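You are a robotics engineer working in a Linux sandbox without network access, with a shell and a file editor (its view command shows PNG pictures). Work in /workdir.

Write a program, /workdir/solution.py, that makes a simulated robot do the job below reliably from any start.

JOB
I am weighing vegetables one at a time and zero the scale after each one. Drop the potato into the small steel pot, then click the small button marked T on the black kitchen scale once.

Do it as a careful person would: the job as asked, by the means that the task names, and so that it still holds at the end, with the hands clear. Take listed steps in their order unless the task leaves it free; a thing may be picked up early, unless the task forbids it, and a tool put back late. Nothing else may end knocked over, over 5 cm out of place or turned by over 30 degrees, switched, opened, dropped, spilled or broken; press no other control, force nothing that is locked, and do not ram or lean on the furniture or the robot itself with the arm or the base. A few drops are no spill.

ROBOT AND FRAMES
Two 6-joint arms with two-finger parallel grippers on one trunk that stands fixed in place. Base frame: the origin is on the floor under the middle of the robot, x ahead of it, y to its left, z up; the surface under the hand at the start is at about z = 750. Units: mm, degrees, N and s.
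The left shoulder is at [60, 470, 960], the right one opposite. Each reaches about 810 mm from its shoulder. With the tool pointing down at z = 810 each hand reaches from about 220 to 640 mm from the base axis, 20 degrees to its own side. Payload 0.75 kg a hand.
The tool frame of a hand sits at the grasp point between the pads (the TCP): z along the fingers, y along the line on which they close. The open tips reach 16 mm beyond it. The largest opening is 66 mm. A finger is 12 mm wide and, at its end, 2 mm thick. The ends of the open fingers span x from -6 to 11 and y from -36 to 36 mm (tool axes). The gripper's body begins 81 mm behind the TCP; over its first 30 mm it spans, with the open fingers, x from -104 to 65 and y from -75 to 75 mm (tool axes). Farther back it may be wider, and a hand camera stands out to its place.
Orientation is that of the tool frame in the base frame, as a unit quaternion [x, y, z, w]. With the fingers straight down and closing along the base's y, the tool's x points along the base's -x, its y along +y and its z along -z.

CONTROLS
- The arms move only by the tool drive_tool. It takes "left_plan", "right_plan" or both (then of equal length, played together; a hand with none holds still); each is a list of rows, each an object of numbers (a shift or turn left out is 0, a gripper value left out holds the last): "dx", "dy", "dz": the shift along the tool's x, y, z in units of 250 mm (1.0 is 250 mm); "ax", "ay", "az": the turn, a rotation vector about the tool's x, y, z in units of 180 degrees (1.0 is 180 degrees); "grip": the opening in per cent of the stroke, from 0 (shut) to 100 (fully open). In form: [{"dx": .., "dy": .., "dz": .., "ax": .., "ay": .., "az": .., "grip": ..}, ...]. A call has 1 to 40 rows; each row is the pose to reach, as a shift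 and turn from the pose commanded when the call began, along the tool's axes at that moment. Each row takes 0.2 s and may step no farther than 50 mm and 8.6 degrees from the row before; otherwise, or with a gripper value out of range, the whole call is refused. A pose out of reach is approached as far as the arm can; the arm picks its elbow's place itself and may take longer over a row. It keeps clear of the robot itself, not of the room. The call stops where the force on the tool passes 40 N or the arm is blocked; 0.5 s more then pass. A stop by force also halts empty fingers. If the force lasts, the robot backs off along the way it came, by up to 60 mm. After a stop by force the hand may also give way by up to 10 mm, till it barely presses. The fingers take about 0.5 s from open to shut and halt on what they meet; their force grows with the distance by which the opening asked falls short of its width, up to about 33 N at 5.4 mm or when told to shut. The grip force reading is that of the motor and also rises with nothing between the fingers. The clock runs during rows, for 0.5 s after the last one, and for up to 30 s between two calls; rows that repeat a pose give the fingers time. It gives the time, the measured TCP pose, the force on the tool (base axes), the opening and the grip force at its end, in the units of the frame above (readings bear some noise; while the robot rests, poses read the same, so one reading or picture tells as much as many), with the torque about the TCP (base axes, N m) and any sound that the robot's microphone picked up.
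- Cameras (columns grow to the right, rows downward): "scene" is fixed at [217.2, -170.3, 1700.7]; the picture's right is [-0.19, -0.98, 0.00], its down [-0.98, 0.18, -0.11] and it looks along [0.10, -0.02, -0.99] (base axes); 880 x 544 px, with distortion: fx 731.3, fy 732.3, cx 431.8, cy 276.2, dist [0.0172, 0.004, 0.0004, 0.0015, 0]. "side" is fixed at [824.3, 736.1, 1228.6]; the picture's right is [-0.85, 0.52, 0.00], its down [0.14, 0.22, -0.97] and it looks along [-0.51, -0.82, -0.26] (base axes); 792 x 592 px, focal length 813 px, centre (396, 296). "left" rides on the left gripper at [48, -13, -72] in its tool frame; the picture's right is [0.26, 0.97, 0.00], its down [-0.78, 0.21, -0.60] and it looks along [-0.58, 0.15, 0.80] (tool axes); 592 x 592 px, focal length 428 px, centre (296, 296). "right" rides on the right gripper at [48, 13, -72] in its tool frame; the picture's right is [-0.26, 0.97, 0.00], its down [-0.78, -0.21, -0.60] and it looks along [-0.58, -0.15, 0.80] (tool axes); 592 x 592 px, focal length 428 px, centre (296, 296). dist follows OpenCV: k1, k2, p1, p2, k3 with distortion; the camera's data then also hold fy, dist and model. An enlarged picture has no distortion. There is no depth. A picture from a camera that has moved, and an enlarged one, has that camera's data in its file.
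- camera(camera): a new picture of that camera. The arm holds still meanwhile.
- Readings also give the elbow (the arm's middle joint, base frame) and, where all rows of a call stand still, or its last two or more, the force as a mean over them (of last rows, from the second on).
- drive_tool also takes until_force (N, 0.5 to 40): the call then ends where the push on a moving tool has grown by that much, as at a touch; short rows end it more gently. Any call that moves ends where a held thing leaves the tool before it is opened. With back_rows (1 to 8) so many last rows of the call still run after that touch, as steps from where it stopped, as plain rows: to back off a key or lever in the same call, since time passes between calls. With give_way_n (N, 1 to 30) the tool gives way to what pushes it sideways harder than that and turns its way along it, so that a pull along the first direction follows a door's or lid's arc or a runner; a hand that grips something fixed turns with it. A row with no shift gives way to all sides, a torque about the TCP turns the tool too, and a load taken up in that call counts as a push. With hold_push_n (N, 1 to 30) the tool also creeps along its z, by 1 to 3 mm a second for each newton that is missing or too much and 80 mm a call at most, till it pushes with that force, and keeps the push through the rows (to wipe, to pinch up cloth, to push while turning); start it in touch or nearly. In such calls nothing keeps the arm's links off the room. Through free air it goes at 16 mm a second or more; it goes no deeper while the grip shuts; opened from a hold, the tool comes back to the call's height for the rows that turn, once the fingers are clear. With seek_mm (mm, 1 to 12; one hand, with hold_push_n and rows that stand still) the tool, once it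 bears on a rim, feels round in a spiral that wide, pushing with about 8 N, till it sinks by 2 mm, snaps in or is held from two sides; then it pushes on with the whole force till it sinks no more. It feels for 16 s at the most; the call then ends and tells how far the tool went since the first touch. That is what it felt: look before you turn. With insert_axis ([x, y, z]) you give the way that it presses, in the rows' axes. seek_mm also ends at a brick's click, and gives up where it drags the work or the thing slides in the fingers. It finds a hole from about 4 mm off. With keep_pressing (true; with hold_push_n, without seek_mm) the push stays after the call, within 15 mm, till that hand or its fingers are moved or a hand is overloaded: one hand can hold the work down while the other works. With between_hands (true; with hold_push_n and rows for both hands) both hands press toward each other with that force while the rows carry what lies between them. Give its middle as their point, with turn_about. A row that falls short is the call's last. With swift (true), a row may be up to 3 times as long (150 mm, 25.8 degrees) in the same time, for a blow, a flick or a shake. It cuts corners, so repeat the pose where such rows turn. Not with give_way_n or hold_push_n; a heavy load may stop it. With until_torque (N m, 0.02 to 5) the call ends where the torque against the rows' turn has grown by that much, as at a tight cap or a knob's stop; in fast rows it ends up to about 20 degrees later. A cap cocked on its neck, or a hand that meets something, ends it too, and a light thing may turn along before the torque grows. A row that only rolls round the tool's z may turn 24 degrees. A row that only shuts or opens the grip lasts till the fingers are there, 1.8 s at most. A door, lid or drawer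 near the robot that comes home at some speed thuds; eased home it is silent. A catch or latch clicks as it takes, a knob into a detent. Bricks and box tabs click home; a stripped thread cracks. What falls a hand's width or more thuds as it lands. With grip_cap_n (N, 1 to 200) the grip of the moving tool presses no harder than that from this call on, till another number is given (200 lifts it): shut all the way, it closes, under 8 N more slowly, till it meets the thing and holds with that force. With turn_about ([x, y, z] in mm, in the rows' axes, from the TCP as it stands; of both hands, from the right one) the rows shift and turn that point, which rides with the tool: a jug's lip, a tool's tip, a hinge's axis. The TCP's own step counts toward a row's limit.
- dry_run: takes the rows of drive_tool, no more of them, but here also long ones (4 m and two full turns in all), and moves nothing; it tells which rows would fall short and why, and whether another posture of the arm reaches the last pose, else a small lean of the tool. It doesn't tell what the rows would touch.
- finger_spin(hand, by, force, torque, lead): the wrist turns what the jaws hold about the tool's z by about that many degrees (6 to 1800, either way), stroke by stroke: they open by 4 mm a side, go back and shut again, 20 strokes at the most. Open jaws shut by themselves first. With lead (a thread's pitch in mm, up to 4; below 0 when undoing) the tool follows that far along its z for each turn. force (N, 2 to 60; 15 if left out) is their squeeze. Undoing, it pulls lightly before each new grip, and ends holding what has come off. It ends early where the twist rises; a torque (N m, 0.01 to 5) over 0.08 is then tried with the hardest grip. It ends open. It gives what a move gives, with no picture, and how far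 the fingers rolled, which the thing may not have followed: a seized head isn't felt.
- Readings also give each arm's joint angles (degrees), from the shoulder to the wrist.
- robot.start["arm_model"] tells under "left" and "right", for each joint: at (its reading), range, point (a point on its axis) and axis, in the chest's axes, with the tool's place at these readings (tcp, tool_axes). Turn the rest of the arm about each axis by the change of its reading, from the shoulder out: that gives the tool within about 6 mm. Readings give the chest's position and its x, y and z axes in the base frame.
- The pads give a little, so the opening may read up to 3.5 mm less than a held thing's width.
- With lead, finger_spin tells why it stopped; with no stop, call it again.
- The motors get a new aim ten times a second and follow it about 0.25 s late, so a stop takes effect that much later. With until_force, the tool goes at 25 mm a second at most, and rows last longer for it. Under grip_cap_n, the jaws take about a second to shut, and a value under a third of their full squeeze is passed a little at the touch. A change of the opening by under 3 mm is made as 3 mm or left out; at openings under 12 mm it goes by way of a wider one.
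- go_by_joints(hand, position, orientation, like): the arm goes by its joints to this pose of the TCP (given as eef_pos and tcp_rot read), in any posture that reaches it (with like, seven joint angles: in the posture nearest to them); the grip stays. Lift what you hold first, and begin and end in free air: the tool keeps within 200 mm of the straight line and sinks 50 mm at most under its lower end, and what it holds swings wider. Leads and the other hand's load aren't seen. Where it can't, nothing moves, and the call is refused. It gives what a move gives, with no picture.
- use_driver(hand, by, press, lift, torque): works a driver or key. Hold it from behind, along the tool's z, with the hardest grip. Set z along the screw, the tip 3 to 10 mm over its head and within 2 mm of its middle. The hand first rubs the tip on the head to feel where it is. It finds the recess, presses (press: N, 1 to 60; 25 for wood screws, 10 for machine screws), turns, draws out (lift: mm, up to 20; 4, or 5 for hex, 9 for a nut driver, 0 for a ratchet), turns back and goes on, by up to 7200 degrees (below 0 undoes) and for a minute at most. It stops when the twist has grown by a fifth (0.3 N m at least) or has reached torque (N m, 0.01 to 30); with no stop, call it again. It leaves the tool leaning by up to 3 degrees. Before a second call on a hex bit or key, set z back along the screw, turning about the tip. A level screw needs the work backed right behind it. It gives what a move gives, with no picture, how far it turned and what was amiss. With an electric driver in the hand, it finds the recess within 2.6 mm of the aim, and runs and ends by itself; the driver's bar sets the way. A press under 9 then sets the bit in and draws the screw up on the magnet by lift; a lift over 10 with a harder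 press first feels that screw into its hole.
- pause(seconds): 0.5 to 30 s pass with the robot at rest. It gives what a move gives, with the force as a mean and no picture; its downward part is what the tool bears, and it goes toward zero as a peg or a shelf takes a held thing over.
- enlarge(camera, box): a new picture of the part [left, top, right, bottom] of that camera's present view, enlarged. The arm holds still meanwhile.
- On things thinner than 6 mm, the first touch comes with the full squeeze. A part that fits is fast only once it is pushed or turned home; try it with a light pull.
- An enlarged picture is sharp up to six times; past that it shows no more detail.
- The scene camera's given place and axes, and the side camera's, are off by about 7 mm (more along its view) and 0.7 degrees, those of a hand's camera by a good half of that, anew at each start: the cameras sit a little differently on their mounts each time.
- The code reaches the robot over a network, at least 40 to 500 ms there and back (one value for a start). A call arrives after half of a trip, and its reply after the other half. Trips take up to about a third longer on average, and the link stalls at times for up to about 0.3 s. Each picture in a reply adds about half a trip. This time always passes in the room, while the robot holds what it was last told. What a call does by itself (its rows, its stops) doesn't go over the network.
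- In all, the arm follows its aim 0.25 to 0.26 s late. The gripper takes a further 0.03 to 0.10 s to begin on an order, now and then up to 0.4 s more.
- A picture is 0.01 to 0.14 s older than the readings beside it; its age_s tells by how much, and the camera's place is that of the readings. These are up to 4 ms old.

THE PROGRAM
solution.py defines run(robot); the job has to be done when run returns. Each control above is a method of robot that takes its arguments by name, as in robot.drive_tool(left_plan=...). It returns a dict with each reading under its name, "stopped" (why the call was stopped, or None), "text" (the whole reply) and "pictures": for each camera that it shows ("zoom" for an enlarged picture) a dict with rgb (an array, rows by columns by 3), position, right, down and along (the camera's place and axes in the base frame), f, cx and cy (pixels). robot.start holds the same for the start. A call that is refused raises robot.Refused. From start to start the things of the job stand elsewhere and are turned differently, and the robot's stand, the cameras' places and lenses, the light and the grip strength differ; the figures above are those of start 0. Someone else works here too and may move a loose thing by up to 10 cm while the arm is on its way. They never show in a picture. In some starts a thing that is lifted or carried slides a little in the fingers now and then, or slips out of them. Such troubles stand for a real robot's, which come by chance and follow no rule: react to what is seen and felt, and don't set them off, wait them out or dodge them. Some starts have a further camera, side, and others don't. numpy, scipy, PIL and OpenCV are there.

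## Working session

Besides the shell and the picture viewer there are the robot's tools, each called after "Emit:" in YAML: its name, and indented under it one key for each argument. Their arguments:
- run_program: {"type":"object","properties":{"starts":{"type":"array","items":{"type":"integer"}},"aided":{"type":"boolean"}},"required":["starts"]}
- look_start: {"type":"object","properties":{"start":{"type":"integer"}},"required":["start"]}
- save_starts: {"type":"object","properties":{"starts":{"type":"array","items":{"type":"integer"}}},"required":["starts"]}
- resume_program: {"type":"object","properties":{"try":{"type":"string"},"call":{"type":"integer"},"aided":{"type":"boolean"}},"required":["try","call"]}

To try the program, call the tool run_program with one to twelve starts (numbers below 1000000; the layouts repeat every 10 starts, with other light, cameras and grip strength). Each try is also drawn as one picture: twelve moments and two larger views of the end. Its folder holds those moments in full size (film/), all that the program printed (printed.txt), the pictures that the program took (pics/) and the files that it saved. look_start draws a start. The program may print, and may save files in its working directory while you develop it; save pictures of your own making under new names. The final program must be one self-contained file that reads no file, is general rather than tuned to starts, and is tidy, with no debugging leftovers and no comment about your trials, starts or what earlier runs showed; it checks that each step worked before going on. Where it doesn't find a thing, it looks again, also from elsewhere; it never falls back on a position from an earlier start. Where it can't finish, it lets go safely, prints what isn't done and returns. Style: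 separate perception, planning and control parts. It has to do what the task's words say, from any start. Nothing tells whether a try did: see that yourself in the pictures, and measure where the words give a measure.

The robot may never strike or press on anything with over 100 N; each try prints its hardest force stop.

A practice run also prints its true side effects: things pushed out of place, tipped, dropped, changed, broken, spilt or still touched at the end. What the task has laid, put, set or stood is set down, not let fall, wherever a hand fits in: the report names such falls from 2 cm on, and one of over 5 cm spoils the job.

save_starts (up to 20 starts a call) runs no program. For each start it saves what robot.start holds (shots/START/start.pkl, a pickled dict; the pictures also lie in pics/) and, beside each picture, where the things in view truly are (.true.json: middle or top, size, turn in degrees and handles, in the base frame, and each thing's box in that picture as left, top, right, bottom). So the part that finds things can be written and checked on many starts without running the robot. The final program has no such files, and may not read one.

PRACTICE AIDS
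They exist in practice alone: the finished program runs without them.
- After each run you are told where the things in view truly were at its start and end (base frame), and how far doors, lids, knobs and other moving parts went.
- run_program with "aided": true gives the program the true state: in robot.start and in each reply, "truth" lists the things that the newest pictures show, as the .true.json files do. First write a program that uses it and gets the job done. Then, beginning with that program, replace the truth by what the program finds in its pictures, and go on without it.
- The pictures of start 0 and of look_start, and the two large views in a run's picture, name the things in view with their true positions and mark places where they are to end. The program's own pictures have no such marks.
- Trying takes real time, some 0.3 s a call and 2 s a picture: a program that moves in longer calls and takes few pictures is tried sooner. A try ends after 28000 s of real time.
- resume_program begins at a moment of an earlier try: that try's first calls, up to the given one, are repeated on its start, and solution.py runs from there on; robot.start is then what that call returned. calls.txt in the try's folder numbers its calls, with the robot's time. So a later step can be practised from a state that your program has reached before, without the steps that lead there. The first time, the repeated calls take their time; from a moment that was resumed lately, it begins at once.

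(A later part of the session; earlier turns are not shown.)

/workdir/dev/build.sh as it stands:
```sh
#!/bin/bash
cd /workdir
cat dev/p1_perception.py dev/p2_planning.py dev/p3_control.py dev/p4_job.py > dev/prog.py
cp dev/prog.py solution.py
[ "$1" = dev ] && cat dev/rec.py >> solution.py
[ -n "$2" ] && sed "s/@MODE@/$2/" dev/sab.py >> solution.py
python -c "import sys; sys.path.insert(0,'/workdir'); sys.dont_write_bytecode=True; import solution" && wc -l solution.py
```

```bash
cd /workdir; cat dev/p2_planning.py dev/p3_control.py
```

```text
# ======================================================================================
# Planning: from the places of things to poses of a hand
# ======================================================================================

HOVER_Z, HIGH_Z = POT_RIM_Z + 85.0, 1010.0
GREATEST_STRETCH, FAR_REACH = 596.0, 660.0
AMPLE_ROOM = 14.0

# The pot stands in a hand's way when its middle is nearer than this to the button or the potato.
POT_BERTH = 118.0
# Open fingers meet the flange this far from the pot's middle; a push starts a run-up before that.
PUSH_TOUCH, PUSH_RUN_UP, PUSH_LENGTH = 76.0, 20.0, 36.0


class Setback(Exception):
    """A step did not go as planned; the robot has to look anew."""


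class NoRoom(Setback):
    """No pose for a step keeps the hand clear of the things."""


def box_distance(*excess):
    """Signed distance to a box, from how far points lie beyond each pair of its faces."""
    excess = np.stack(np.broadcast_arrays(*excess))
    return np.linalg.norm(np.maximum(excess, 0), axis=0) + np.minimum(excess.max(axis=0), 0)


@dataclass
class World:
    """What is known of the table; None stands for a thing not found."""
    potato: Pose = None
    potato_in_pot: bool = False
    pot: np.ndarray = None
    scale: Pose = None
    mill: np.ndarray = None
    trays: np.ndarray = None

    def shift(self, shift):
        """Move everything sideways, as when one camera's findings are matched to another's."""
        shift = shift * [1, 1, 0]
        self.potato = self.potato and self.potato.shifted(shift)
        self.scale = self.scale and self.scale.shifted(shift)
        self.pot, self.mill, self.trays = (None if places is None else places + shift[:places.shape[-1]]
                                           for places in (self.pot, self.mill, self.trays))

    def resting_z(self, place):
        """The height of the potato's middle if it lay at a place."""
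        on_scale = self.scale is not None and (np.abs(self.scale.local(place)[:2]) < SCALE_HALF).all()
        return (SCALE_TOP_Z if on_scale else TABLE_Z) + POTATO_HEIGHT / 2

    def room(self, points, into_pot=False):
        """How far points keep off the things, beyond the margin that each thing needs."""
        x, y, z = np.moveaxis(points, -1, 0)
        rooms = [box_distance(x - STAND_FRONT_X, z - STAND_TOP_Z) - 12]
        if self.pot is not None:
            radius, height = np.hypot(x - self.pot[0], y - self.pot[1]), z - self.pot[2]
            if into_pot:
                rooms += [box_distance(POT_MOUTH_RADIUS - radius, height) - 2]
            else:
                rooms += [box_distance(radius - POT_MOUTH_RADIUS - 1, height) - 4,
                          box_distance(radius - POT_RIM_RADIUS, np.abs(height + 2) - 2) - 6]
        if self.scale is not None:
            along, across, height = np.moveaxis(self.scale.local(points), -1, 0)
            rooms += [box_distance(np.abs(along) - SCALE_HALF[0], np.abs(across) - SCALE_HALF[1], height) - 3]
        if self.mill is not None:
            radius = np.hypot(x - self.mill[0], y - self.mill[1])
            rooms += [box_distance(radius - MILL_RADIUS, z - MILL_TOP_Z) - 6]
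        if self.trays is not None:
            distance, _ = cKDTree(self.trays).query(points[..., :2], distance_upper_bound=80)
            rooms += [box_distance(np.minimum(distance, 80) - 10, z - TRAY_TOP_Z) - 8]
        return np.min(rooms, axis=0)


class ArmModel:
    """One arm's kinematics, from the robot's own description of it."""

    def __init__(self, start, hand):
        model = {key: np.array(value, float) for key, value in start["arm_model"][hand].items()}
        chest = Pose(np.array(start["chest position"]), np.array(start["chest axes"]).T)
        self.hand = hand
        self.moving = model["range"][:, 1] > model["range"][:, 0]
        self.at, self.limits = model["at"][self.moving], model["range"][self.moving]
        self.points = chest.place(model["point"][self.moving])
        self.axes = unit(model["axis"][self.moving] @ chest.rotation.T)
        tool_axes = Rotation.from_matrix(chest.rotation @ model["tool_axes"].T).as_matrix()
        self.tool = Pose(chest.place(model["tcp"]), tool_axes)
        self.shoulder = self.points[1]

    def forward(self, joints):
        """The tool's pose and the Jacobian."""
        rotation, shift, axes, points = np.eye(3), np.zeros(3), [], []
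        for step, axis, point in zip(turn(self.axes * (joints - self.at)[:, None]), self.axes, self.points):
            axes.append(rotation @ axis)
            points.append(rotation @ point + shift)
            shift = shift + rotation @ (point - step @ point)
            rotation = rotation @ step
        pose = Pose(rotation @ self.tool.position + shift, rotation @ self.tool.rotation)
        return pose, np.hstack([np.radians(np.cross(axes, pose.position - points)), axes]).T

    def solve(self, pose, joints):
        """The joints near the given ones that bring the tool to a pose, or None."""
        for _ in range(40):
            reached, jacobian = self.forward(joints)
            miss = np.r_[pose.position - reached.position, turn_between(reached.rotation, pose.rotation)]
            if np.abs(miss).max() < 0.01:
                return joints
            step = np.linalg.lstsq(jacobian, miss, rcond=None)[0]
            joints = joints + step * min(1.0, 15 / np.abs(step).max())
        return None

    def posture(self, pose):
        """The joints for a pose, with the elbow up, the wrist bent down and limits to spare; or None."""
        joints = self.at.copy()
        joints[0] += self.axes[0, 2] * (heading(pose.backed(WRIST_BACK).position - self.shoulder)
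                                        - heading(self.tool.position - self.shoulder))
        joints[5] += self.axes[5, 2] * (pose.yaw - self.forward(joints)[0].yaw)
        joints = self.solve(pose, joints)
        if joints is None:
            return None
        joints = (joints + 180) % 360 - 180
        return joints if self.spare(joints) > 2.5 and joints[4] > 15 and abs(joints[3]) < 90 else None

    def spare(self, joints):
        """How far the joints keep off their limits."""
        return np.minimum(joints - self.limits[:, 0], self.limits[:, 1] - joints).min()

    def strain(self, pose):
        """A cost that grows as a pose nears the end of the arm's range; infinite beyond it."""
        joints = self.posture(pose)
        if joints is None:
            return np.inf
        return (max(8 - self.spare(joints), 0) / 2.5) ** 2 + (max(28 - joints[4], 0) / 6) ** 2

    def reaches(self, positions, rotations):
        wrists = positions - WRIST_BACK * rotations[..., 2]
        return np.linalg.norm(wrists - self.shoulder, axis=-1) < GREATEST_STRETCH

    def line(self, joints, goal, shares):
        """Poses on the straight way to a goal; the tool turns as it would joint by joint."""
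        start, goal_joints = self.forward(joints)[0], self.posture(goal)
        if goal_joints is None:
            raise Setback(f"the {self.hand} arm can't reach the next pose")
        for share in shares:
            between = joints + share * (goal_joints - joints)
            position = start.position + share * (goal.position - start.position)
            yield Pose(position, self.forward(between)[0].rotation), between


def heading(vector):
    return np.degrees(np.arctan2(vector[1], vector[0]))


def orientations(yaws, leans):
    """Tool orientations with the housing toward each yaw and the fingers leaning any way."""
    ways = circle(0, 1, 24)
    fingers = np.vstack([-UP] + [np.sin(lean) * ways - np.cos(lean) * UP for lean in np.radians(leans)])
    angles = np.radians(yaws)
    ahead = np.stack([np.cos(angles), np.sin(angles), 0 * angles], axis=1)
    y = unit(np.cross(ahead[:, None], fingers))
    z = np.broadcast_to(fingers, y.shape)
    return np.stack([np.cross(y, z), y, z], axis=-1).reshape(-1, 3, 3), np.repeat(yaws, len(fingers))


def lean_of(rotations):
    return np.degrees(np.arccos(np.clip(-rotations[..., 2, 2], -1, 1)))


def hover_distance(positions, rotations):
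    return np.maximum((HOVER_Z - positions[..., 2]) / -rotations[..., 2, 2], 0)


def is_low(pose):
    return pose.position[2] < HOVER_Z - 12


def hover_over(pose):
    """The pose drawn back along the fingers till it is above the pot."""
    return pose.backed(hover_distance(pose.position, pose.rotation))


def choose_pose(world, model, now, positions, rotations, costs, body, into_pot=False):
    """The cheapest pose that the arm reaches along the fingers with room for the hand.

    A hand that is already on its way down is loath to turn. Gives the pose and its cost,
    or None and infinity.
    """
    turning = np.degrees(Rotation.from_matrix(rotations @ now.rotation.T).magnitude())
    costs = costs + (6.0 if is_low(now) else 0.8) * np.minimum(turning / 14, 1) ** 2 + turning / 180
    ways_in = -hover_distance(positions, rotations)[:, None] * rotations[..., 2]
    in_reach = model.reaches(positions, rotations) & model.reaches(positions + ways_in, rotations)
    table_room = positions[:, 2] + (rotations[:, 2] @ HAND_CORNERS.T).min(axis=1) - TABLE_Z - 16
    order = [k for k in np.argsort(costs) if in_reach[k] and table_room[k] > 0 and np.isfinite(costs[k])]

    best, best_cost = None, np.inf
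    for batch in np.array_split(np.array(order, int), len(order) // 60 + 1):
        if len(batch) == 0 or costs[batch[0]] >= best_cost:
            break
        points = positions[batch, None] + body @ rotations[batch].transpose(0, 2, 1)
        room = np.min([world.room(points + share * ways_in[batch, None], into_pot).min(axis=1)
                       for share in (0, 0.12, 0.3, 0.55, 1)] + [table_room[batch]], axis=0)
        totals = np.where(room > 0, costs[batch] + 8 * np.maximum(1 - room / AMPLE_ROOM, 0) ** 2, np.inf)
        for total, k in sorted(zip(totals, batch)):
            if total >= best_cost:
                break
            pose = Pose(positions[k], rotations[k])
            total += max(model.strain(pose), model.strain(hover_over(pose)))
            if total < best_cost:
                best, best_cost = pose, total
    return best, best_cost


def plan_grasp(world, model, now):
    """Jaws across the potato's length and past its middle, with the tips just off the table.

    If the arm falls short, the pose is drawn in toward the shoulder, at a high cost.
    """
    potato, skews = world.potato, np.arange(-30, 31, 10)
    rotations, yaws = orientations(potato.yaw + np.r_[skews, skews + 180], np.arange(5, 51, 5))
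    skew = (yaws - potato.yaw + 90) % 180 - 90
    roll = np.degrees(np.arcsin(np.abs(rotations[:, 2, 1])))

    tips = np.vstack([finger_points(side, FULL_OPENING, [0]) for side in (-1, 1)]) - [TIP_X, 0, 0]
    lowest_tip = (rotations[:, 2] @ tips.T).min(axis=1) + POTATO_HEIGHT / 2
    ahead = np.maximum((5.0 - lowest_tip) / -rotations[:, 2, 2], 2.0)
    positions = potato.position - TIP_X * rotations[..., 0] - ahead[:, None] * rotations[..., 2]
    costs = (lean_of(rotations) / 20) ** 2 + (roll / 14) ** 2 + (skew / 14) ** 2 + ((ahead - 2) / 4) ** 2
    costs[ahead > 12] = np.inf

    body = hand_points(model.hand, FULL_OPENING)
    offsets = np.repeat([0.0, -6.0, 6.0, -11.0, 11.0], len(costs))
    positions = np.tile(positions, (5, 1)) + offsets[:, None] * potato.rotation[:, 0]
    rotations, costs = np.tile(rotations, (5, 1, 1)), np.tile(costs, 5) + (offsets / 4) ** 2
    inward = unit((model.shoulder - potato.position) * [1, 1, 0])
    for shortfall in (0, 15, 30) if gap(model.shoulder, potato.position) > FAR_REACH else (0,):
        pose, cost = choose_pose(world, model, now, positions + shortfall * inward, rotations, costs, body)
        if pose is not None:
            return pose, cost + 2 * shortfall
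    return None, np.inf


def plan_release(world, model, now, opening):
    """The held potato in the middle of the pot, as deep as the opened fingers fit."""
    rotations, _ = orientations(now.yaw + np.arange(0, 360, 15), np.arange(4, 25, 4))
    depths = np.repeat([28.0, 20.0, 12.0, 4.0], len(rotations))
    rotations = np.tile(rotations, (4, 1, 1))
    middle = np.array([TIP_X, 0, 0]) - 0.7 * depths[:, None] * UP
    positions = world.pot - 0.3 * depths[:, None] * UP - np.einsum("nij,nj->ni", rotations, middle)
    costs = (lean_of(rotations) / 10) ** 2 + (28 - depths) / 8
    body = np.vstack([hand_points(model.hand, opening), HELD_POTATO])
    return choose_pose(world, model, now, positions, rotations, costs, body, into_pot=True)


def plan_set_down(world, model, now, grasp, other_shoulder):
    """The held potato back on the table as it lay, on a free spot near the other arm."""
    spots = lattice(np.arange(270.0, 451, 20), np.arange(-40.0, 131, 15), [grasp.position[2] + 1]).reshape(-1, 3)
    rotations = np.repeat(turn(np.arange(-90, 91, 15)[:, None] * UP) @ grasp.rotation, len(spots), axis=0)
    positions = np.tile(spots, (len(rotations) // len(spots), 1))
    cramped = np.maximum(75 - world.room(positions), 0)
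    costs = np.linalg.norm(positions - other_shoulder, axis=1) / 25 + (cramped / 15) ** 2
    body = np.vstack([hand_points(model.hand, FULL_OPENING), HELD_POTATO[:-1]])
    return choose_pose(world, model, now, positions, rotations, costs, body)


def plan_press(world, model, now, clearance):
    """Shut fingers poised clearance over the T button, leaning away from the pot if it is near."""
    button = world.scale.place(BUTTON_TOP)
    toward_pot = heading(world.pot - button)
    rotations, yaws = orientations(toward_pot + np.arange(-90, 91, 15), np.arange(5, 51, 5))
    tips = np.vstack([finger_points(side, 0, [0]) for side in (-1, 1)])
    heights = rotations[:, 2] @ tips.T
    weights = np.exp(heights.min(axis=1, keepdims=True) - heights)
    touching = weights @ tips / weights.sum(axis=1, keepdims=True)
    positions = button + clearance * UP - np.einsum("nij,nj->ni", rotations, touching)

    costs = (lean_of(rotations) / 18) ** 2 + ((yaws - toward_pot) / 45) ** 2
    body = hand_points(model.hand, 0, from_height=20)
    return choose_pose(world, model, now, positions, rotations, costs, np.vstack([body, body + clearance * UP]))


def plan_push(world, model, now):
    """Open fingers behind the pot's flange, to slide it along the scale off the button or the potato."""
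    places = np.array([world.scale.place(BUTTON_TOP)] + ([world.potato.position] if world.potato else []))

    def crowding(pot):
        return max(POT_BERTH - min(gap(pot, place) for place in places), 0)

    rotations = turn(np.arange(0, 360, 15)[:, None] * UP) @ FINGERS_DOWN
    ends = world.pot - PUSH_LENGTH * rotations[..., 0]
    left = np.array([crowding(end) for end in ends])
    overhang = np.maximum(np.abs(world.scale.local(ends)[:, :2]) - (SCALE_HALF - [60, 45]), 0).sum(axis=1)
    costs = np.where((left < crowding(world.pot) - 12) & (overhang < 15), left / 3 + (overhang / 5) ** 2, np.inf)
    positions = world.pot + (PUSH_TOUCH + PUSH_RUN_UP) * rotations[..., 0] - 2 * UP
    return choose_pose(world, model, now, positions, rotations, costs, hand_points(model.hand, FULL_OPENING))


def raised(model, pose):
    """A pose lifted over everything on the table, and drawn in till the arm reaches it."""
    pose = pose.shifted(max(HIGH_Z - pose.position[2], 0) * UP)
    while not model.reaches(pose.position, pose.rotation):
        pose = pose.shifted(5 * unit((model.shoulder - pose.position) * [1, 1, 0]))
    return pose


def plan_route(world, model, joints, goal):
    """The stops on a free way between two poses that lie above the pot."""
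    body = np.vstack([hand_points(model.hand, FULL_OPENING), HELD_POTATO])
    way = np.array([pose.place(body) for pose, _ in model.line(joints, goal, np.linspace(0, 1, 25))])
    room = world.room(way).min(axis=1)
    if room.min() >= min(AMPLE_ROOM, room[0], room[-1]) - 1:
        return [goal]
    return [raised(model, model.forward(joints)[0]), raised(model, goal), goal]


def misalignment(pose, goal):
    """How far a goal is from lying straight ahead along the fingers; up to 1 is lined up."""
    offset = goal.local(pose.position)
    aside = np.linalg.norm(offset[:2]) / max(11.0, 3 - 0.1 * offset[2])
    return max(aside, np.linalg.norm(turn_between(pose.rotation, goal.rotation)) / 9)


# ======================================================================================
# Control: moving an arm and taking pictures
# ======================================================================================

# A joint starts to move only once its aim leads it by this much, because of friction.
JOINT_PLAY = np.array([0.12, 0.9, 0.45, 0.08, 0.23, 0.2])
RESTING_LEAD = np.array([0.0, 0.45, 0.0, 0.0, 0.0, 0.0])
ROW_SHIFT, ROW_TURN, CALL_ROWS = 25.0, 4.5, 32
GENTLE_ROW_SHIFT = 10.0
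GRIP_FORCE = 20.0


class Arm:
    """One arm: its readings, its moves with the joints' play made up for, and its camera."""

    def __init__(self, robot, hand):
        self.robot, self.hand = robot, hand
        self.model = ArmModel(robot.start, hand)
        self.readings = robot.start
        self.lead = RESTING_LEAD
        self.camera_shift, self.camera_trust = np.zeros(3), 0.35

    @property
    def pose(self):
        return Pose(np.array(self.readings[f"{self.hand}_eef_pos"]),
                    Rotation.from_quat(self.readings[f"{self.hand}_tcp_rot"]).as_matrix())

    @property
    def joints(self):
        read = np.array(self.readings[f"{self.hand}_joint angles"])[self.model.moving]
        solved = self.model.solve(self.pose, read)
        return read if solved is None else solved

    @property
    def opening(self):
        return self.readings[f"{self.hand}_opening"]

    def hulls(self):
        """Convex bodies that hold the hand and the arm's links."""
        cube = lattice(*[(-1, 1)] * 3).reshape(-1, 3)
        boxes = [self.pose.place((low + high) / 2 + cube * ((high - low) / 2 + 8))
                 for low, high in np.array(HAND_BOXES)]
        fingers = [self.pose.place(finger_points(side, self.opening, (0, 56, 90))) for side in (-1, 1)]
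        knots = [self.pose.backed(WRIST_BACK).position, self.readings[f"{self.hand}_elbow"], self.model.shoulder]
        return boxes + fingers + [np.vstack([first + 40 * cube, second + 40 * cube])
                                  for first, second in zip(knots, knots[1:])]

    def look(self):
        """The hand camera's view, placed by the fingers whenever they show better than before."""
        view = View(self.robot.camera(camera=self.hand)["pictures"][self.hand])
        if self.opening > FULL_OPENING - 1 and self.camera_trust < 0.95:
            shift, trust = find_camera_shift(view, self.pose)
            if trust > self.camera_trust:
                self.camera_shift, self.camera_trust = shift, trust
        return without_fingers(view.moved(self.pose.rotation @ self.camera_shift), self.pose, self.opening)

    def set_opening(self, opening):
        """Open or shut the jaws, with a grip that is firm but not full."""
        if abs(self.opening - opening) > 2.5:
            rows = [{"grip": float(min(100 * opening / FULL_OPENING, 100))}] * 3
            self.readings = self.robot.drive_tool(**{f"{self.hand}_plan": rows}, grip_cap_n=GRIP_FORCE)

    def follow(self, way):
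        """Drive along (pose, rough joints) pairs, a row for each; False if it was stopped."""
        first = joints = self.joints
        aim, lead, rows = self.model.forward(joints + self.lead)[0], self.lead, []
        travel = np.zeros(6)
        for pose, rough in way:
            following = self.model.solve(pose, rough)
            if following is None:
                raise Setback(f"the {self.hand} arm's way leaves its reach")
            lead = np.clip(lead + np.clip(6 * (following - joints), -JOINT_PLAY, JOINT_PLAY), -JOINT_PLAY, JOINT_PLAY)
            joints, travel = following, np.maximum(travel, np.abs(following - first))
            target = self.model.forward(joints + lead)[0]
            twist = turn_between(aim.rotation, target.rotation) @ aim.rotation
            values = np.r_[aim.local(target.position) / 250, twist / 180]
            rows.append(dict(zip(("dx", "dy", "dz", "ax", "ay", "az"), map(float, values))))

        self.readings = self.robot.drive_tool(**{f"{self.hand}_plan": rows + rows[-1:]})
        if self.readings["stopped"]:
            self.lead = RESTING_LEAD
            return False
        sliding = (np.abs(lead) >= JOINT_PLAY) & (np.abs(self.joints - first) > 0.1)
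        self.lead = np.where(sliding, lead, np.clip(lead + joints - self.joints, -JOINT_PLAY, JOINT_PLAY))
        return True

    def move(self, goal, row_shift=ROW_SHIFT, tolerance=8.0):
        """Go straight to a pose, with up to two corrections to come within tolerance."""
        for _ in range(3):
            rows = np.inf
            while rows > CALL_ROWS:
                rows = self.rows_to(goal, row_shift)
                shares = np.linspace(0, 1, rows + 1)[1:CALL_ROWS + 1]
                if not self.follow(self.model.line(self.joints, goal, shares)):
                    raise Setback(f"the {self.hand} arm was stopped on its way")
            if np.linalg.norm(self.pose.position - goal.position) < tolerance:
                return
        if np.linalg.norm(self.pose.position - goal.position) > tolerance + 8:
            raise Setback(f"the {self.hand} arm did not get to its goal")

    def rows_to(self, goal, row_shift):
        turns = [pose.rotation for pose, _ in self.model.line(self.joints, goal, np.linspace(0, 1, 9))]
        turning = 8 * max(np.linalg.norm(turn_between(*pair)) for pair in zip(turns, turns[1:]))
        distance = np.linalg.norm(goal.position - self.pose.position)
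        return int(np.ceil(max(distance / row_shift, turning / ROW_TURN, 2)))

    def tap(self, depth):
        """Aim depth straight down and come back at once; the soft joints bound the push.

        Tells whether a click was heard.
        """
        start, joints = self.pose, self.joints
        depths = np.r_[np.linspace(0, depth, int(depth / 4) + 1)[1:], depth, depth / 2, 0, -8]
        self.follow((start.shifted(-down * UP), joints) for down in depths)
        return "click" in str(self.readings.get("heard", ""))
```

```bash
cd /workdir; cat dev/p4_job.py; cat dev/sab.py; cat dev/rec.py; cat dev/L.sh
```

```text
# ======================================================================================
# The job
# ======================================================================================

ATTEMPTS = 14
SAME_PLACE = 15.0
HELD_WIDTHS = (30.0, 62.0)
PRESS_CLEARANCE = 12.0
PRESS_OVERTRAVELS = (7.0, 12.0, 17.0, 24.0)

# Where a hand waits, clear of the scene camera's view, and where it looks from, as (x, y, z, yaw).
PARKING = {"left": (330, 380, 1050, -35), "right": (330, -380, 1050, 35)}
LOOKOUTS = (("right", (380, -170, 1060, 0)), ("right", (280, -130, 1070, 30)),
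            ("left", (300, 120, 1050, -20)), ("right", PARKING["right"]),
            ("right", (450, -300, 1030, 100)), ("left", (480, 220, 1030, -110)),
            ("right", (300, -200, 1070, -50)))


def upright(x, y, z, yaw):
    return Pose(np.array([x, y, z], float), turn(yaw * UP) @ FINGERS_DOWN)


class Job:
    def __init__(self, robot):
        self.robot = robot
        self.arms = {hand: Arm(robot, hand) for hand in ("left", "right")}
        self.world = World()
        self.pot_from_above = None
        self.sighting, self.leeway = None, SAME_PLACE
        self.grasp = None
        self.setbacks = []
        self.presses = 0
        self.pushed = self.dropped = self.clicked = False

    # ---- getting about ---------------------------------------------------------------

    def withdraw(self, arm):
        """Draw the hand back along its fingers till it is above the pot."""
        if is_low(arm.pose):
            arm.move(hover_over(arm.pose), 1.5 * GENTLE_ROW_SHIFT)

    def travel(self, arm, goal):
        self.withdraw(arm)
        if np.linalg.norm(arm.pose.position - goal.position) > 12 or misalignment(arm.pose, goal) > 1:
            for stop in plan_route(self.world, arm.model, arm.joints, goal):
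                arm.move(stop)

    def park(self, arm):
        self.travel(arm, upright(*PARKING[arm.hand]))
        if not self.holds(arm):
            arm.set_opening(FULL_OPENING)

    def close_in(self, arm, plan, look, distances):
        """Near a planned pose by stages, looking and planning anew at each; gives that pose."""
        def planned():
            goal, _ = plan()
            if goal is None:
                raise NoRoom(f"the {arm.hand} hand has no room or reach for its next step")
            return goal

        goal, stage = planned(), 0
        for _ in range(len(distances) + 7):
            if stage == 0:
                self.travel(arm, hover_over(goal))
            else:
                arm.move(goal.backed(distances[stage - 1]), GENTLE_ROW_SHIFT, tolerance=4.0)
            look(stage)
            goal = planned()
            off = misalignment(arm.pose, goal)
            stage = stage + 1 if off < 1 else min(stage, 1) if off < 2 else 0
            if stage > len(distances):
                return goal
        raise Setback(f"the {arm.hand} hand could not line up with its goal")

    # ---- keeping track of things -----------------------------------------------------

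    def scene_view(self):
        view = View(self.robot.camera(camera="scene")["pictures"]["scene"])
        for arm in self.arms.values():
            for hull in arm.hulls():
                view = view.without_hull(hull)
        return view

    def survey(self):
        """Stand back and find everything anew; what the scene camera misses, the hands look for.

        After the same setback twice, they also look for the potato themselves.
        """
        for arm in self.arms.values():
            self.park(arm)
        want_potato = not self.dropped and not any(map(self.holds, self.arms.values()))
        found = World()

        def complete():
            potato_known = found.potato is not None or found.potato_in_pot or not want_potato
            return potato_known and found.pot is not None and (found.scale is not None or self.clicked)

        stuck = len(self.setbacks) > 1 and self.setbacks[-1].args == self.setbacks[-2].args
        recognise(self.scene_view(), found, want_potato and not stuck)
        self.pot_from_above = found.pot
        if found.mill is None:
            found.mill = self.world.mill
        for count, (hand, place) in enumerate(LOOKOUTS):
            if complete() and (found.mill is not None or count > 1):
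                break
            arm = self.arms[hand]
            self.travel(arm, upright(*place))
            recognise(arm.look(), found, want_potato)
            self.park(arm)
        if not complete():
            raise Setback("the potato, the pot or the scale is nowhere to be seen")

        self.world = found
        if self.sighting is not None and found.potato and gap(self.sighting, found.potato.position) < 50:
            self.world.shift(self.sighting - found.potato.position)
        self.sighting = None

    def track_pot(self, view):
        """Update the pot from a view if it shows there; tells whether it does."""
        pot = find_pot(view, self.world.pot, 130)
        if pot is not None:
            self.world.pot = pot
        return pot is not None

    def check_pot_from_above(self):
        """Watch the pot with the scene camera, for when the hand's own camera can't see it."""
        if self.pot_from_above is not None:
            pot = find_pot_from_afar(self.scene_view(), self.pot_from_above, 130)
            if pot is not None and gap(pot, self.pot_from_above) > SAME_PLACE:
                raise Setback("the pot has been moved")

    # ---- the potato ------------------------------------------------------------------

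    def holds(self, arm):
        return self.grasp is not None and HELD_WIDTHS[0] < arm.opening < HELD_WIDTHS[1]

    def check_hold(self, arm):
        if not self.holds(arm):
            self.grasp = None
            raise Setback("the potato is not in the fingers")

    def track_potato(self, view):
        """Update the potato from a view. A small offset is the cameras' error and shifts everything;
        a large one may be the potato's own move, which only a new survey can tell."""
        seen = find_potato(view, self.world.resting_z)
        if seen is None:
            raise Setback("the potato is not under the hand")
        if gap(seen.position, self.world.potato.position) > self.leeway:
            self.sighting, self.leeway = seen.position, self.leeway + 10
            raise Setback("the potato is off its expected place")
        self.world.shift(seen.position - self.world.potato.position)
        resting = self.world.resting_z(seen.position)
        height = np.clip(seen.position[2], resting - 3, resting + 4)
        end_on = abs(unit(self.world.potato.local(view.position))[0]) > 0.45
        self.world.potato = Pose(np.r_[seen.position[:2], height], (self.world.potato if end_on else seen).rotation)

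    def pick_up(self, arm):
        def look(stage):
            view = arm.look()
            self.track_potato(view)
            if stage < 3 and not self.track_pot(view):
                self.check_pot_from_above()

        grasp = self.close_in(arm, lambda: plan_grasp(self.world, arm.model, arm.pose), look, (75, 34, 0))
        if np.linalg.norm(arm.pose.position - grasp.position) > 5:
            arm.move(grasp, GENTLE_ROW_SHIFT, tolerance=4.0)
        self.grasp, self.leeway = arm.pose, SAME_PLACE
        arm.set_opening(0)
        if not self.holds(arm):
            arm.set_opening(FULL_OPENING)
            self.grasp = None
            raise Setback("the fingers missed the potato")
        self.withdraw(arm)
        self.check_hold(arm)

    def set_down(self, arm):
        """Put the held potato back on the table, within the right hand's reach."""
        goal, _ = plan_set_down(self.world, arm.model, arm.pose, self.grasp, self.arms["right"].model.shoulder)
        goal = goal or self.grasp
        self.travel(arm, hover_over(goal))
        self.check_hold(arm)
        arm.move(goal.backed(20), GENTLE_ROW_SHIFT)
        arm.move(goal, GENTLE_ROW_SHIFT / 2, tolerance=5.0)
        arm.set_opening(FULL_OPENING)
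        self.grasp = None
        self.withdraw(arm)

    def drop_in_pot(self, arm):
        def opening():
            return float(np.clip(arm.opening + 8, 56, FULL_OPENING))

        def look(_):
            self.check_hold(arm)
            if not self.track_pot(arm.look()):
                raise Setback("the pot is not under the hand")

        goal = self.close_in(arm, lambda: plan_release(self.world, arm.model, arm.pose, opening()), look, (90,))
        arm.move(goal, GENTLE_ROW_SHIFT, tolerance=6.0)
        self.check_hold(arm)
        arm.set_opening(opening())
        self.grasp = None
        self.withdraw(arm)
        arm.set_opening(FULL_OPENING)
        view = arm.look()
        if not (self.track_pot(view) and shows_potato_in_pot(view, self.world.pot)):
            raise Setback("the potato does not show in the pot")
        self.dropped = True

    def fetching_arm(self):
        """The right arm, which also reaches the pot, unless the left one has a far better grasp."""
        costs = {hand: plan_grasp(self.world, arm.model, arm.pose)[1] for hand, arm in self.arms.items()}
        if min(costs.values()) == np.inf:
            raise NoRoom("neither hand has room to grasp the potato")
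        return self.arms["right" if costs["right"] < costs["left"] + 8 else "left"]

    def bring_potato(self):
        arm = next(filter(self.holds, self.arms.values()), None)
        if arm is None:
            arm = self.fetching_arm()
            self.pick_up(arm)
        if arm.hand == "left":
            self.set_down(arm)
        else:
            self.drop_in_pot(arm)

    # ---- the pot, should it stand in the way -----------------------------------------

    def pot_blocks(self):
        """Whether the hands keep lacking room, and a single short push of the pot would make some."""
        arm = self.arms["right"]
        cramped = sum(isinstance(setback, NoRoom) for setback in self.setbacks) > 1
        if not cramped or self.pushed or self.grasp is not None:
            return False
        return plan_push(self.world, arm.model, arm.pose)[0] is not None

    def push_pot(self):
        arm = self.arms["right"]

        def look(_):
            pot = find_pot(arm.look(), self.world.pot, 45)
            if pot is None:
                raise Setback("the pot is not before the hand")
            self.world.shift(pot - self.world.pot)

        start = self.close_in(arm, lambda: plan_push(self.world, arm.model, arm.pose), look, (35,))
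        arm.move(start, GENTLE_ROW_SHIFT, tolerance=4.0)
        self.pushed = True
        arm.move(start.shifted(-(PUSH_RUN_UP + PUSH_LENGTH) * start.rotation[:, 0]), GENTLE_ROW_SHIFT / 2)
        arm.move(start, GENTLE_ROW_SHIFT)

    # ---- the button ------------------------------------------------------------------

    def track_scale(self, view, span, yaw_span):
        """Update the scale and the pot from a view; tells whether each of them shows."""
        pot = find_pot(view, self.world.pot, 130)
        view = view.without_hull(pot_hull(self.world.pot if pot is None else pot))
        scale = find_scale(view, self.world.scale, span, yaw_span)
        if scale is not None:
            self.world.shift(scale.place(BUTTON_TOP) - self.world.scale.place(BUTTON_TOP))
            self.world.scale = scale
        if pot is not None:
            self.world.pot = pot
        return scale is not None, pot is not None

    def read_display(self, arm):
        """Whether the display shows zero, read from over the button or from aside; None if unreadable."""
        for yaw in (None, 35, 85):
            if yaw is not None:
                self.travel(arm, upright(*self.world.scale.place([-110, -50, 190]), self.world.scale.yaw + yaw))
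            view = arm.look()
            if self.track_scale(view, 30, 6)[0]:
                zero = display_reads_zero(view.without_hull(pot_hull(self.world.pot)), self.world.scale)
                if zero is not None:
                    return zero
        return None

    def click_button(self):
        arm = self.arms["right"]

        def look(stage):
            button_shows, pot_shows = self.track_scale(arm.look(), *((110, 24) if stage == 0 else (15, 3)))
            if not button_shows:
                raise Setback("the T button is not under the hand")
            if not pot_shows:
                self.check_pot_from_above()
            if stage == 1:
                arm.set_opening(0)

        goal = self.close_in(arm, lambda: plan_press(self.world, arm.model, arm.pose, PRESS_CLEARANCE), look, (62, 28))
        arm.move(goal, GENTLE_ROW_SHIFT, tolerance=2.5)
        depth = arm.pose.position[2] - goal.position[2] + PRESS_CLEARANCE + PRESS_OVERTRAVELS[self.presses]
        self.presses += 1
        self.clicked = arm.tap(depth)
        self.withdraw(arm)
        arm.set_opening(FULL_OPENING)
        zero = self.read_display(arm)
        if self.clicked and zero is False:
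            print("The T button clicked, but the display does not show zero.")
        self.clicked = self.clicked or zero is True
        if not self.clicked:
            raise Setback("the T button did not click")

    # ---- the whole -------------------------------------------------------------------

    def attempt(self):
        """Look at the table as it is now and go on from there."""
        self.survey()
        self.dropped = self.dropped or self.world.potato_in_pot
        if self.pot_blocks():
            self.push_pot()
            self.survey()
        if not self.dropped:
            self.bring_potato()
        if self.dropped:
            self.click_button()

    def work(self):
        for _ in range(ATTEMPTS):
            try:
                self.attempt()
            except (Setback, self.robot.Refused) as setback:
                self.setbacks.append(setback)
                print(f"Looking again: {setback}.")
            if self.clicked or self.presses == len(PRESS_OVERTRAVELS):
                return

    def finish(self):
        """Set down what is still held and clear the hands away."""
        for arm in self.arms.values():
            for step in (self.set_down, self.park) if self.holds(arm) else (self.park,):
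                try:
                    step(arm)
                except (Setback, self.robot.Refused) as setback:
                    print(f"While clearing away: {setback}.")


def run(robot):
    job = Job(robot)
    job.work()
    job.finish()
    if not job.dropped:
        print("Not done: the potato is not in the pot, so the T button was left alone.")
    elif not job.clicked:
        print("Not done: the potato is in the pot, but the T button is not clicked.")
    else:
        print("Done: the potato is in the pot and the T button was clicked once.")


# ---- development: staged disturbances
import os as _os
_MODE = "@MODE@"
_work = Job.work
def _shove(s, rng):
    arm = s.arms["right"]; s.survey()
    def plan():
        ang = heading(s.world.scale.place(BUTTON_TOP) - s.world.pot) + off
        R = turn(ang * UP) @ FINGERS_DOWN
        return Pose(s.world.pot + (PUSH_TOUCH + PUSH_RUN_UP) * R[:, 0] - 2 * UP, R), 0
    def look(_):
        pot = find_pot(arm.look(), s.world.pot, 60); s.world.shift(pot - s.world.pot)
    off = rng.uniform(-15, 15)
    s.travel(arm, upright(330, -300, 1050, 100)); 
    start = s.close_in(arm, plan, look, (35,))
    arm.move(start, GENTLE_ROW_SHIFT, tolerance=4.0)
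    arm.move(start.shifted(-(PUSH_RUN_UP + 47) * start.rotation[:, 0]), GENTLE_ROW_SHIFT / 2)
    arm.move(start, GENTLE_ROW_SHIFT)
def _pull(s, rng):
    """drag the pot toward the button from inside, low on its wall"""
    arm = s.arms["right"]; s.survey()
    s.travel(arm, upright(*s.world.pot[:2], 940, 35)); s.track_pot(arm.look()); arm.set_opening(0)
    u = turn(rng.uniform(-15, 15) * UP) @ unit((s.world.scale.place(BUTTON_TOP) - s.world.pot) * [1, 1, 0])
    R = turn(np.cross(u, UP) * 22) @ upright(0, 0, 0, heading(-u)).rotation
    g = Pose(s.world.pot + 18 * u - 34 * UP, R)
    s.travel(arm, hover_over(g)); arm.move(g, GENTLE_ROW_SHIFT)
    arm.move(g.shifted((27 + 46) * u), GENTLE_ROW_SHIFT / 2)
    arm.move(g.shifted(46 * u), GENTLE_ROW_SHIFT)
def work(s):
    rng = np.random.default_rng(int(abs(s.robot.start["right_eef_pos"][0] * 10) + abs(s.robot.start["pictures"]["scene"]["position"][0] * 10)))
    if _MODE == "pull":
        _pull(s, rng); print("STAGED pot pulled")
    if _MODE == "slip":
        follow = Arm.follow; state = {"n": int(rng.integers(0, 3)), "done": False}
        def f(arm, way):
            way = list(way)
            if s.grasp is not None and not state["done"] and len(way) > 4:
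                if state["n"] == 0:
                    state["done"] = True; k = int(rng.integers(2, len(way) - 1))
                    follow(arm, way[:k]); print("STAGED slip at", np.round(arm.pose.position))
                    arm.set_opening(66); arm.set_opening(0); way = way[k:]
                state["n"] -= 1
            return follow(arm, way)
        Arm.follow = f
    if _MODE in ("potato", "pot"):
        r, a = rng.uniform(40, 100 if _MODE == "potato" else 65), rng.uniform(0, 6.28); d = r * np.array([np.cos(a), np.sin(a), 0])
        name = "pick_up" if _MODE == "potato" else ["pick_up", "drop_in_pot", "click_button"][int(rng.integers(0, 3))]
        orig = getattr(s, name)
        def g(*args):
            setattr(s, name, orig); print("STAGED", _MODE, name, np.round(d))
            if _MODE == "potato": s.world.potato = s.world.potato.shifted(d)
            else: s.world.pot = s.world.pot + d; s.pot_from_above = s.pot_from_above + d
            return orig(*args)
        setattr(s, name, g)
    _work(s)
Job.work = work


# ---- development recorder
import pickle as _pk, time as _tm, traceback as _tb
_run = run
class _Rec:
    def __init__(s, r):
        s.r = r; s.start = r.start; s.Refused = r.Refused; s.log = [("start", {}, r.start)]
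    def __getattr__(s, n):
        def f(**kw):
            rep = getattr(s.r, n)(**kw)
            keep = {k: v for k, v in rep.items() if k != "text"}
            s.log.append((n, kw, keep))
            if n == "drive_tool":
                h = "left" if "left_plan" in kw else "right"
                print(f"  [{len(s.log)-1}] t={rep['time_s']} {h} rows={len(kw[h+'_plan'])} pos={rep[h+'_eef_pos']} F={rep[h+'_wrist_force']} open={rep[h+'_opening']} heard={rep.get('heard')} stop={rep['stopped']}")
            else:
                print(f"  [{len(s.log)-1}] {n} {kw}")
            return rep
        return f
def _wrap(name, show):
    g = globals()[name]
    def f(*a, **k):
        t = _tm.process_time(); r = g(*a, **k); print(f"    {name}: {show(r)} ({_tm.process_time()-t:.1f}s)"); return r
    globals()[name] = f
def _sp(p):
    if p is None: return None
    if isinstance(p, Pose): return f"{np.round(p.position,1)} yaw {p.yaw:.1f}"
    return np.round(p, 1)
def _st(r):
    p, c = r
    return None if p is None else f"{np.round(p.position,1)} yaw {(p.yaw+360)%360-180:.0f} lean {lean_of(p.rotation):.0f} roll {np.degrees(np.arcsin(p.rotation[2,1])):.0f} cost {c:.1f}"
for _n in ("find_pot", "find_scale", "find_scale_case", "find_potato", "find_mill"): _wrap(_n, _sp)
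for _n in ("plan_grasp", "plan_release", "plan_press", "plan_set_down", "plan_push"): _wrap(_n, _st)
for _n in ("shows_potato_in_pot", "display_reads_zero"): _wrap(_n, str)
_wrap("find_camera_shift", lambda r: (np.round(r[0], 1), round(r[1], 2)))
_wrap("plan_route", len)
_mv = Arm.move
def _move(s, goal, *a, **k):
    _mv(s, goal, *a, **k); print("    err", np.round(s.pose.position - goal.position, 1), np.round(turn_between(goal.rotation, s.pose.rotation), 1))
Arm.move = _move
def run(robot):
    r = _Rec(robot)
    import builtins, io, contextlib
    buf = io.StringIO()
    try:
        with contextlib.redirect_stdout(buf): _run(r)
    except Exception: _tb.print_exc(); raise
    finally:
        _pk.dump(r.log, open("rec.pkl", "wb")); open("log.txt", "w").write(buf.getvalue())
        print("\n".join(l[:150] for l in buf.getvalue().splitlines() if not l.startswith(" ") or "stop=st" in l))
#!/bin/bash
grep -v "plan_route\|camera_shift\|^    err\|find_mill" /workdir/runs/$1/log.txt | cut -c1-170 | sed 's/heard=None stop=None//; s/ ([0-9.]*s)//'
```

```bash
cd /workdir; dev/build.sh dev slip; df -h . | tail -1; ls runs
```

```text
1544 solution.py
/dev/vda        252G  4.5G   77G   6% /
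002_start0
003_start0
003_start2
003_start4
003_start5
004_start0
004_start9
005_start0
005_start2
005_start9
006_start20
006_start21
006_start25
007_start22
007_start23
007_start24
007_start25
007_start27
008_start24
008_start25
008_start26
008_start28
008_start29
008_start30
008_start31
008_start32
008_start33
008_start5
009_start26
009_start29
009_start34
009_start35
009_start36
009_start37
009_start38
009_start39
009_start40
009_start5
010_start41
010_start42
010_start43
010_start44
010_start45
010_start46
010_start47
010_start48
010_start49
010_start5
010_start50
010_start51
011_start40
011_start41
011_start43
011_start46
```

Emit:
run_program:
  starts: [40,41,42,43,44,46]

```text
start 40: the program ran to its end; ended at 109 s after 67 calls; force stops 0; side effects: none; picture: runs/012_start40/film.png
truly, at the start (base frame, mm): potato middle [404.0, -23.0, 772.0], turned -170.0 degrees; small steel pot middle [438.0, -160.0, 808.0], turned -90.0 degrees; kitchen scale tare button middle [334.0, -215.0, 769.0], slid to -0.0 (shut 0.0, open 2.0); spice mill crank middle [566.0, -200.0, 909.0], turned to 0.0 degrees (shut 0.0, open 360.0); kitchen scale middle [420.0, -160.0, 759.0], turned -90.0 degrees; box spice mill middle [630.0, -200.0, 816.0], turned 180.0 degrees; steel plate middle [530.0, -440.0, 762.0], turned 102.0 degrees; spice mill drawer middle [630.0, -178.0, 774.0], slid to 0.0 (shut 0.0, open 70.0); steel bowl middle [580.0, -490.0, 773.0], turned 157.0 degrees
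truly, at the end (base frame, mm): potato middle [440.0, -178.0, 794.0], turned -150.0 degrees; small steel pot middle [438.0, -160.0, 808.0], turned -90.0 degrees; kitchen scale tare button middle [334.0, -215.0, 769.0], slid to -0.0 (shut 0.0, open 2.0); spice mill crank middle [566.0, -200.0, 909.0], turned to 0.0 degrees (shut 0.0, open 360.0); steel plate middle [530.0, -440.0, 762.0], turned 102.0 degrees; kitchen scale middle [420.0, -160.0, 759.0], turned -90.0 degrees; steel bowl middle [580.0, -490.0, 773.0], turned 157.0 degrees; box spice mill middle [630.0, -200.0, 816.0], turned 180.0 degrees
truly, parts that move: kitchen scale tare button slides from 0 (shut) to 2 (open) mm: -0 at the start, -0 to -0 on the way, -0 at the end; spice mill crank turns from 0 (shut) to 360 (open) degrees: 0 at the start, 0 to 0 on the way, 0 at the end; spice mill drawer slides from 0 (shut) to 70 (open) mm: 0 at the start, 0 to 0 on the way, 0 at the end
STAGED slip at [382. -50. 935.]
Looking again: the potato is not in the fingers.
Done: the potato is in the pot and the T button was clicked once.

start 41: the program ran to its end; ended at 124 s after 71 calls; force stops 0; side effects: none; picture: runs/012_start41/film.png
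truly, at the start (base frame, mm): potato middle [278.0, 43.0, 772.0], turned 5.0 degrees; small steel pot middle [388.0, -110.0, 808.0], turned -90.0 degrees; kitchen scale tare button middle [284.0, -165.0, 769.0], slid to -0.0 (shut 0.0, open 2.0); spice mill crank middle [516.0, -150.0, 909.0], turned to 0.0 degrees (shut 0.0, open 360.0); kitchen scale middle [370.0, -110.0, 759.0], turned -90.0 degrees; box spice mill middle [580.0, -150.0, 816.0], turned 180.0 degrees; steel plate middle [480.0, -390.0, 762.0], turned 102.0 degrees; spice mill drawer middle [580.0, -128.0, 774.0], slid to 0.0 (shut 0.0, open 70.0); steel bowl middle [530.0, -440.0, 773.0], turned 157.0 degrees; jar lid middle [740.0, -210.0, 811.0], turned -99.0 degrees
truly, at the end (base frame, mm): potato middle [386.0, -110.0, 794.0], turned 17.0 degrees; small steel pot middle [388.0, -110.0, 808.0], turned -90.0 degrees; kitchen scale tare button middle [284.0, -165.0, 769.0], slid to -0.0 (shut 0.0, open 2.0); spice mill crank middle [516.0, -150.0, 909.0], turned to 0.0 degrees (shut 0.0, open 360.0); steel plate middle [480.0, -390.0, 762.0], turned 102.0 degrees; steel bowl middle [530.0, -440.0, 773.0], turned 157.0 degrees; kitchen scale middle [370.0, -110.0, 759.0], turned -90.0 degrees; box spice mill middle [580.0, -150.0, 816.0], turned 180.0 degrees; spice mill drawer middle [580.0, -128.0, 774.0], slid to 0.0 (shut 0.0, open 70.0)
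truly, parts that move: kitchen scale tare button slides from 0 (shut) to 2 (open) mm: -0 at the start, -0 to -0 on the way, -0 at the end; spice mill crank turns from 0 (shut) to 360 (open) degrees: 0 at the start, 0 to 0 on the way, 0 at the end; spice mill drawer slides from 0 (shut) to 70 (open) mm: 0 at the start, 0 to 0 on the way, 0 at the end
Looking again: the potato is off its expected place.
STAGED slip at [281.  39. 796.]
  [22] t=40.2 right rows=3 pos=[286.0, 42.5, 812.0] F=[4.7, 11.1, 1.5] open=0.0 heard=None stop=stopped in row 1 (right hand): the held thing left the
Looking again: the potato is not in the fingers.
Looking again: the potato is off its expected place.
Done: the potato is in the pot and the T button was clicked once.

start 42: the program ran to its end; ended at 200 s after 106 calls; force stops 0; side effects: none; picture: runs/012_start42/film.png
truly, at the start (base frame, mm): potato middle [467.0, 41.0, 772.0], turned 88.0 degrees; small steel pot middle [388.0, -110.0, 808.0], turned -90.0 degrees; kitchen scale tare button middle [284.0, -165.0, 769.0], slid to -0.0 (shut 0.0, open 2.0); spice mill crank middle [516.0, -150.0, 909.0], turned to 0.0 degrees (shut 0.0, open 360.0); kitchen scale middle [370.0, -110.0, 759.0], turned -90.0 degrees; box spice mill middle [580.0, -150.0, 816.0], turned 180.0 degrees; spice mill drawer middle [580.0, -128.0, 774.0], slid to 0.0 (shut 0.0, open 70.0); steel plate middle [480.0, -390.0, 762.0], turned 102.0 degrees; steel bowl middle [530.0, -440.0, 773.0], turned 157.0 degrees; jar lid middle [740.0, -210.0, 811.0], turned -99.0 degrees
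truly, at the end (base frame, mm): potato middle [395.0, -115.0, 795.0], turned 100.0 degrees; small steel pot middle [388.0, -110.0, 808.0], turned -90.0 degrees; kitchen scale tare button middle [284.0, -165.0, 769.0], slid to -0.0 (shut 0.0, open 2.0); spice mill crank middle [516.0, -150.0, 909.0], turned to 0.0 degrees (shut 0.0, open 360.0); steel plate middle [480.0, -390.0, 762.0], turned 102.0 degrees; steel bowl middle [530.0, -440.0, 773.0], turned 157.0 degrees; kitchen scale middle [370.0, -110.0, 759.0], turned -90.0 degrees; box spice mill middle [580.0, -150.0, 816.0], turned 180.0 degrees
truly, parts that move: kitchen scale tare button slides from 0 (shut) to 2 (open) mm: -0 at the start, -0 to -0 on the way, -0 at the end; spice mill crank turns from 0 (shut) to 360 (open) degrees: 0 at the start, 0 to 0 on the way, 0 at the end; spice mill drawer slides from 0 (shut) to 70 (open) mm: 0 at the start, 0 to 0 on the way, 0 at the end
Looking again: the potato is off its expected place.
STAGED slip at [458.  63. 849.]
Looking again: the potato is not in the fingers.
Looking again: the potato is off its expected place.
Looking again: the potato is off its expected place.
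Done: the potato is in the pot and the T button was clicked once.

start 43: the program ran to its end; ended at 95 s after 50 calls; force stops 0; side effects: none; picture: runs/012_start43/film.png
truly, at the start (base frame, mm): potato middle [378.0, 33.0, 772.0], turned 15.0 degrees; small steel pot middle [388.0, -110.0, 808.0], turned -90.0 degrees; kitchen scale tare button middle [284.0, -165.0, 769.0], slid to -0.0 (shut 0.0, open 2.0); spice mill crank middle [516.0, -150.0, 909.0], turned to 0.0 degrees (shut 0.0, open 360.0); kitchen scale middle [370.0, -110.0, 759.0], turned -90.0 degrees; steel plate middle [480.0, -390.0, 762.0], turned 102.0 degrees; steel bowl middle [530.0, -440.0, 773.0], turned 157.0 degrees; box spice mill middle [580.0, -150.0, 816.0], turned 180.0 degrees; spice mill drawer middle [580.0, -128.0, 774.0], slid to 0.0 (shut 0.0, open 70.0)
truly, at the end (base frame, mm): potato middle [398.0, -131.0, 795.0], turned 23.0 degrees; small steel pot middle [388.0, -110.0, 808.0], turned -90.0 degrees; kitchen scale tare button middle [284.0, -165.0, 769.0], slid to -0.0 (shut 0.0, open 2.0); spice mill crank middle [516.0, -150.0, 909.0], turned to 0.0 degrees (shut 0.0, open 360.0); steel plate middle [480.0, -390.0, 762.0], turned 102.0 degrees; steel bowl middle [530.0, -440.0, 773.0], turned 157.0 degrees; kitchen scale middle [370.0, -110.0, 759.0], turned -90.0 degrees; box spice mill middle [580.0, -150.0, 816.0], turned 180.0 degrees; spice mill drawer middle [580.0, -128.0, 774.0], slid to 0.0 (shut 0.0, open 70.0)
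truly, parts that move: kitchen scale tare button slides from 0 (shut) to 2 (open) mm: -0 at the start, -0 to -0 on the way, -0 at the end; spice mill crank turns from 0 (shut) to 360 (open) degrees: 0 at the start, 0 to 0 on the way, 0 at the end; spice mill drawer slides from 0 (shut) to 70 (open) mm: 0 at the start, 0 to 0 on the way, 0 at the end
Looking again: the potato is off its expected place.
STAGED slip at [ 393. -116.  911.]
Looking again: the potato is not in the fingers.
Done: the potato is in the pot and the T button was clicked once.

start 44: the program ran to its end; ended at 126 s after 71 calls; force stops 0; side effects: none; picture: runs/012_start44/film.png
truly, at the start (base frame, mm): potato middle [369.0, 92.0, 772.0], turned -73.0 degrees; small steel pot middle [438.0, -60.0, 808.0], turned -90.0 degrees; kitchen scale tare button middle [334.0, -115.0, 769.0], slid to -0.0 (shut 0.0, open 2.0); spice mill crank middle [566.0, -100.0, 909.0], turned to 0.0 degrees (shut 0.0, open 360.0); kitchen scale middle [420.0, -60.0, 759.0], turned -90.0 degrees; steel plate middle [530.0, -340.0, 762.0], turned 102.0 degrees; box spice mill middle [630.0, -100.0, 816.0], turned 180.0 degrees; spice mill drawer middle [630.0, -78.0, 774.0], slid to 0.0 (shut 0.0, open 70.0)
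truly, at the end (base frame, mm): potato middle [448.0, -70.0, 795.0], turned -80.0 degrees; small steel pot middle [438.0, -60.0, 808.0], turned -90.0 degrees; kitchen scale tare button middle [334.0, -115.0, 769.0], slid to -0.0 (shut 0.0, open 2.0); steel plate middle [530.0, -340.0, 762.0], turned 102.0 degrees; steel bowl middle [580.0, -390.0, 773.0], turned 157.0 degrees; spice mill crank middle [566.0, -100.0, 909.0], turned to 0.0 degrees (shut 0.0, open 360.0); kitchen scale middle [420.0, -60.0, 759.0], turned -90.0 degrees
truly, parts that move: kitchen scale tare button slides from 0 (shut) to 2 (open) mm: -0 at the start, -0 to -0 on the way, -0 at the end; spice mill crank turns from 0 (shut) to 360 (open) degrees: 0 at the start, 0 to 0 on the way, 0 at the end; spice mill drawer slides from 0 (shut) to 70 (open) mm: 0 at the start, 0 to 0 on the way, 0 at the end
Looking again: the potato is off its expected place.
STAGED slip at [283.  87. 909.]
Done: the potato is in the pot and the T button was clicked once.

start 46: the program ran to its end; ended at 129 s after 76 calls; force stops 0; side effects: none; picture: runs/012_start46/film.png
truly, at the start (base frame, mm): potato middle [341.0, 42.0, 772.0], turned -93.0 degrees; small steel pot middle [438.0, -110.0, 808.0], turned -90.0 degrees; kitchen scale tare button middle [334.0, -165.0, 769.0], slid to -0.0 (shut 0.0, open 2.0); spice mill crank middle [566.0, -150.0, 909.0], turned to 0.0 degrees (shut 0.0, open 360.0); kitchen scale middle [420.0, -110.0, 759.0], turned -90.0 degrees; box spice mill middle [630.0, -150.0, 816.0], turned 180.0 degrees; spice mill drawer middle [630.0, -128.0, 774.0], slid to 0.0 (shut 0.0, open 70.0); steel plate middle [530.0, -390.0, 762.0], turned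 102.0 degrees
truly, at the end (base frame, mm): potato middle [450.0, -126.0, 794.0], turned 103.0 degrees; small steel pot middle [438.0, -110.0, 808.0], turned -90.0 degrees; kitchen scale tare button middle [334.0, -165.0, 769.0], slid to -0.0 (shut 0.0, open 2.0); steel plate middle [530.0, -390.0, 762.0], turned 102.0 degrees; spice mill crank middle [566.0, -150.0, 909.0], turned to 0.0 degrees (shut 0.0, open 360.0); steel bowl middle [580.0, -440.0, 773.0], turned 157.0 degrees; kitchen scale middle [420.0, -110.0, 759.0], turned -90.0 degrees
truly, parts that move: kitchen scale tare button slides from 0 (shut) to 2 (open) mm: -0 at the start, -0 to -0 on the way, -0 at the end; spice mill crank turns from 0 (shut) to 360 (open) degrees: 0 at the start, 0 to 0 on the way, 0 at the end; spice mill drawer slides from 0 (shut) to 70 (open) mm: 0 at the start, 0 to 0 on the way, 0 at the end
Looking again: the potato is off its expected place.
STAGED slip at [374.  -7. 935.]
Looking again: the potato is not in the fingers.
Looking again: the potato is off its expected place.
Done: the potato is in the pot and the T button was clicked once.
```

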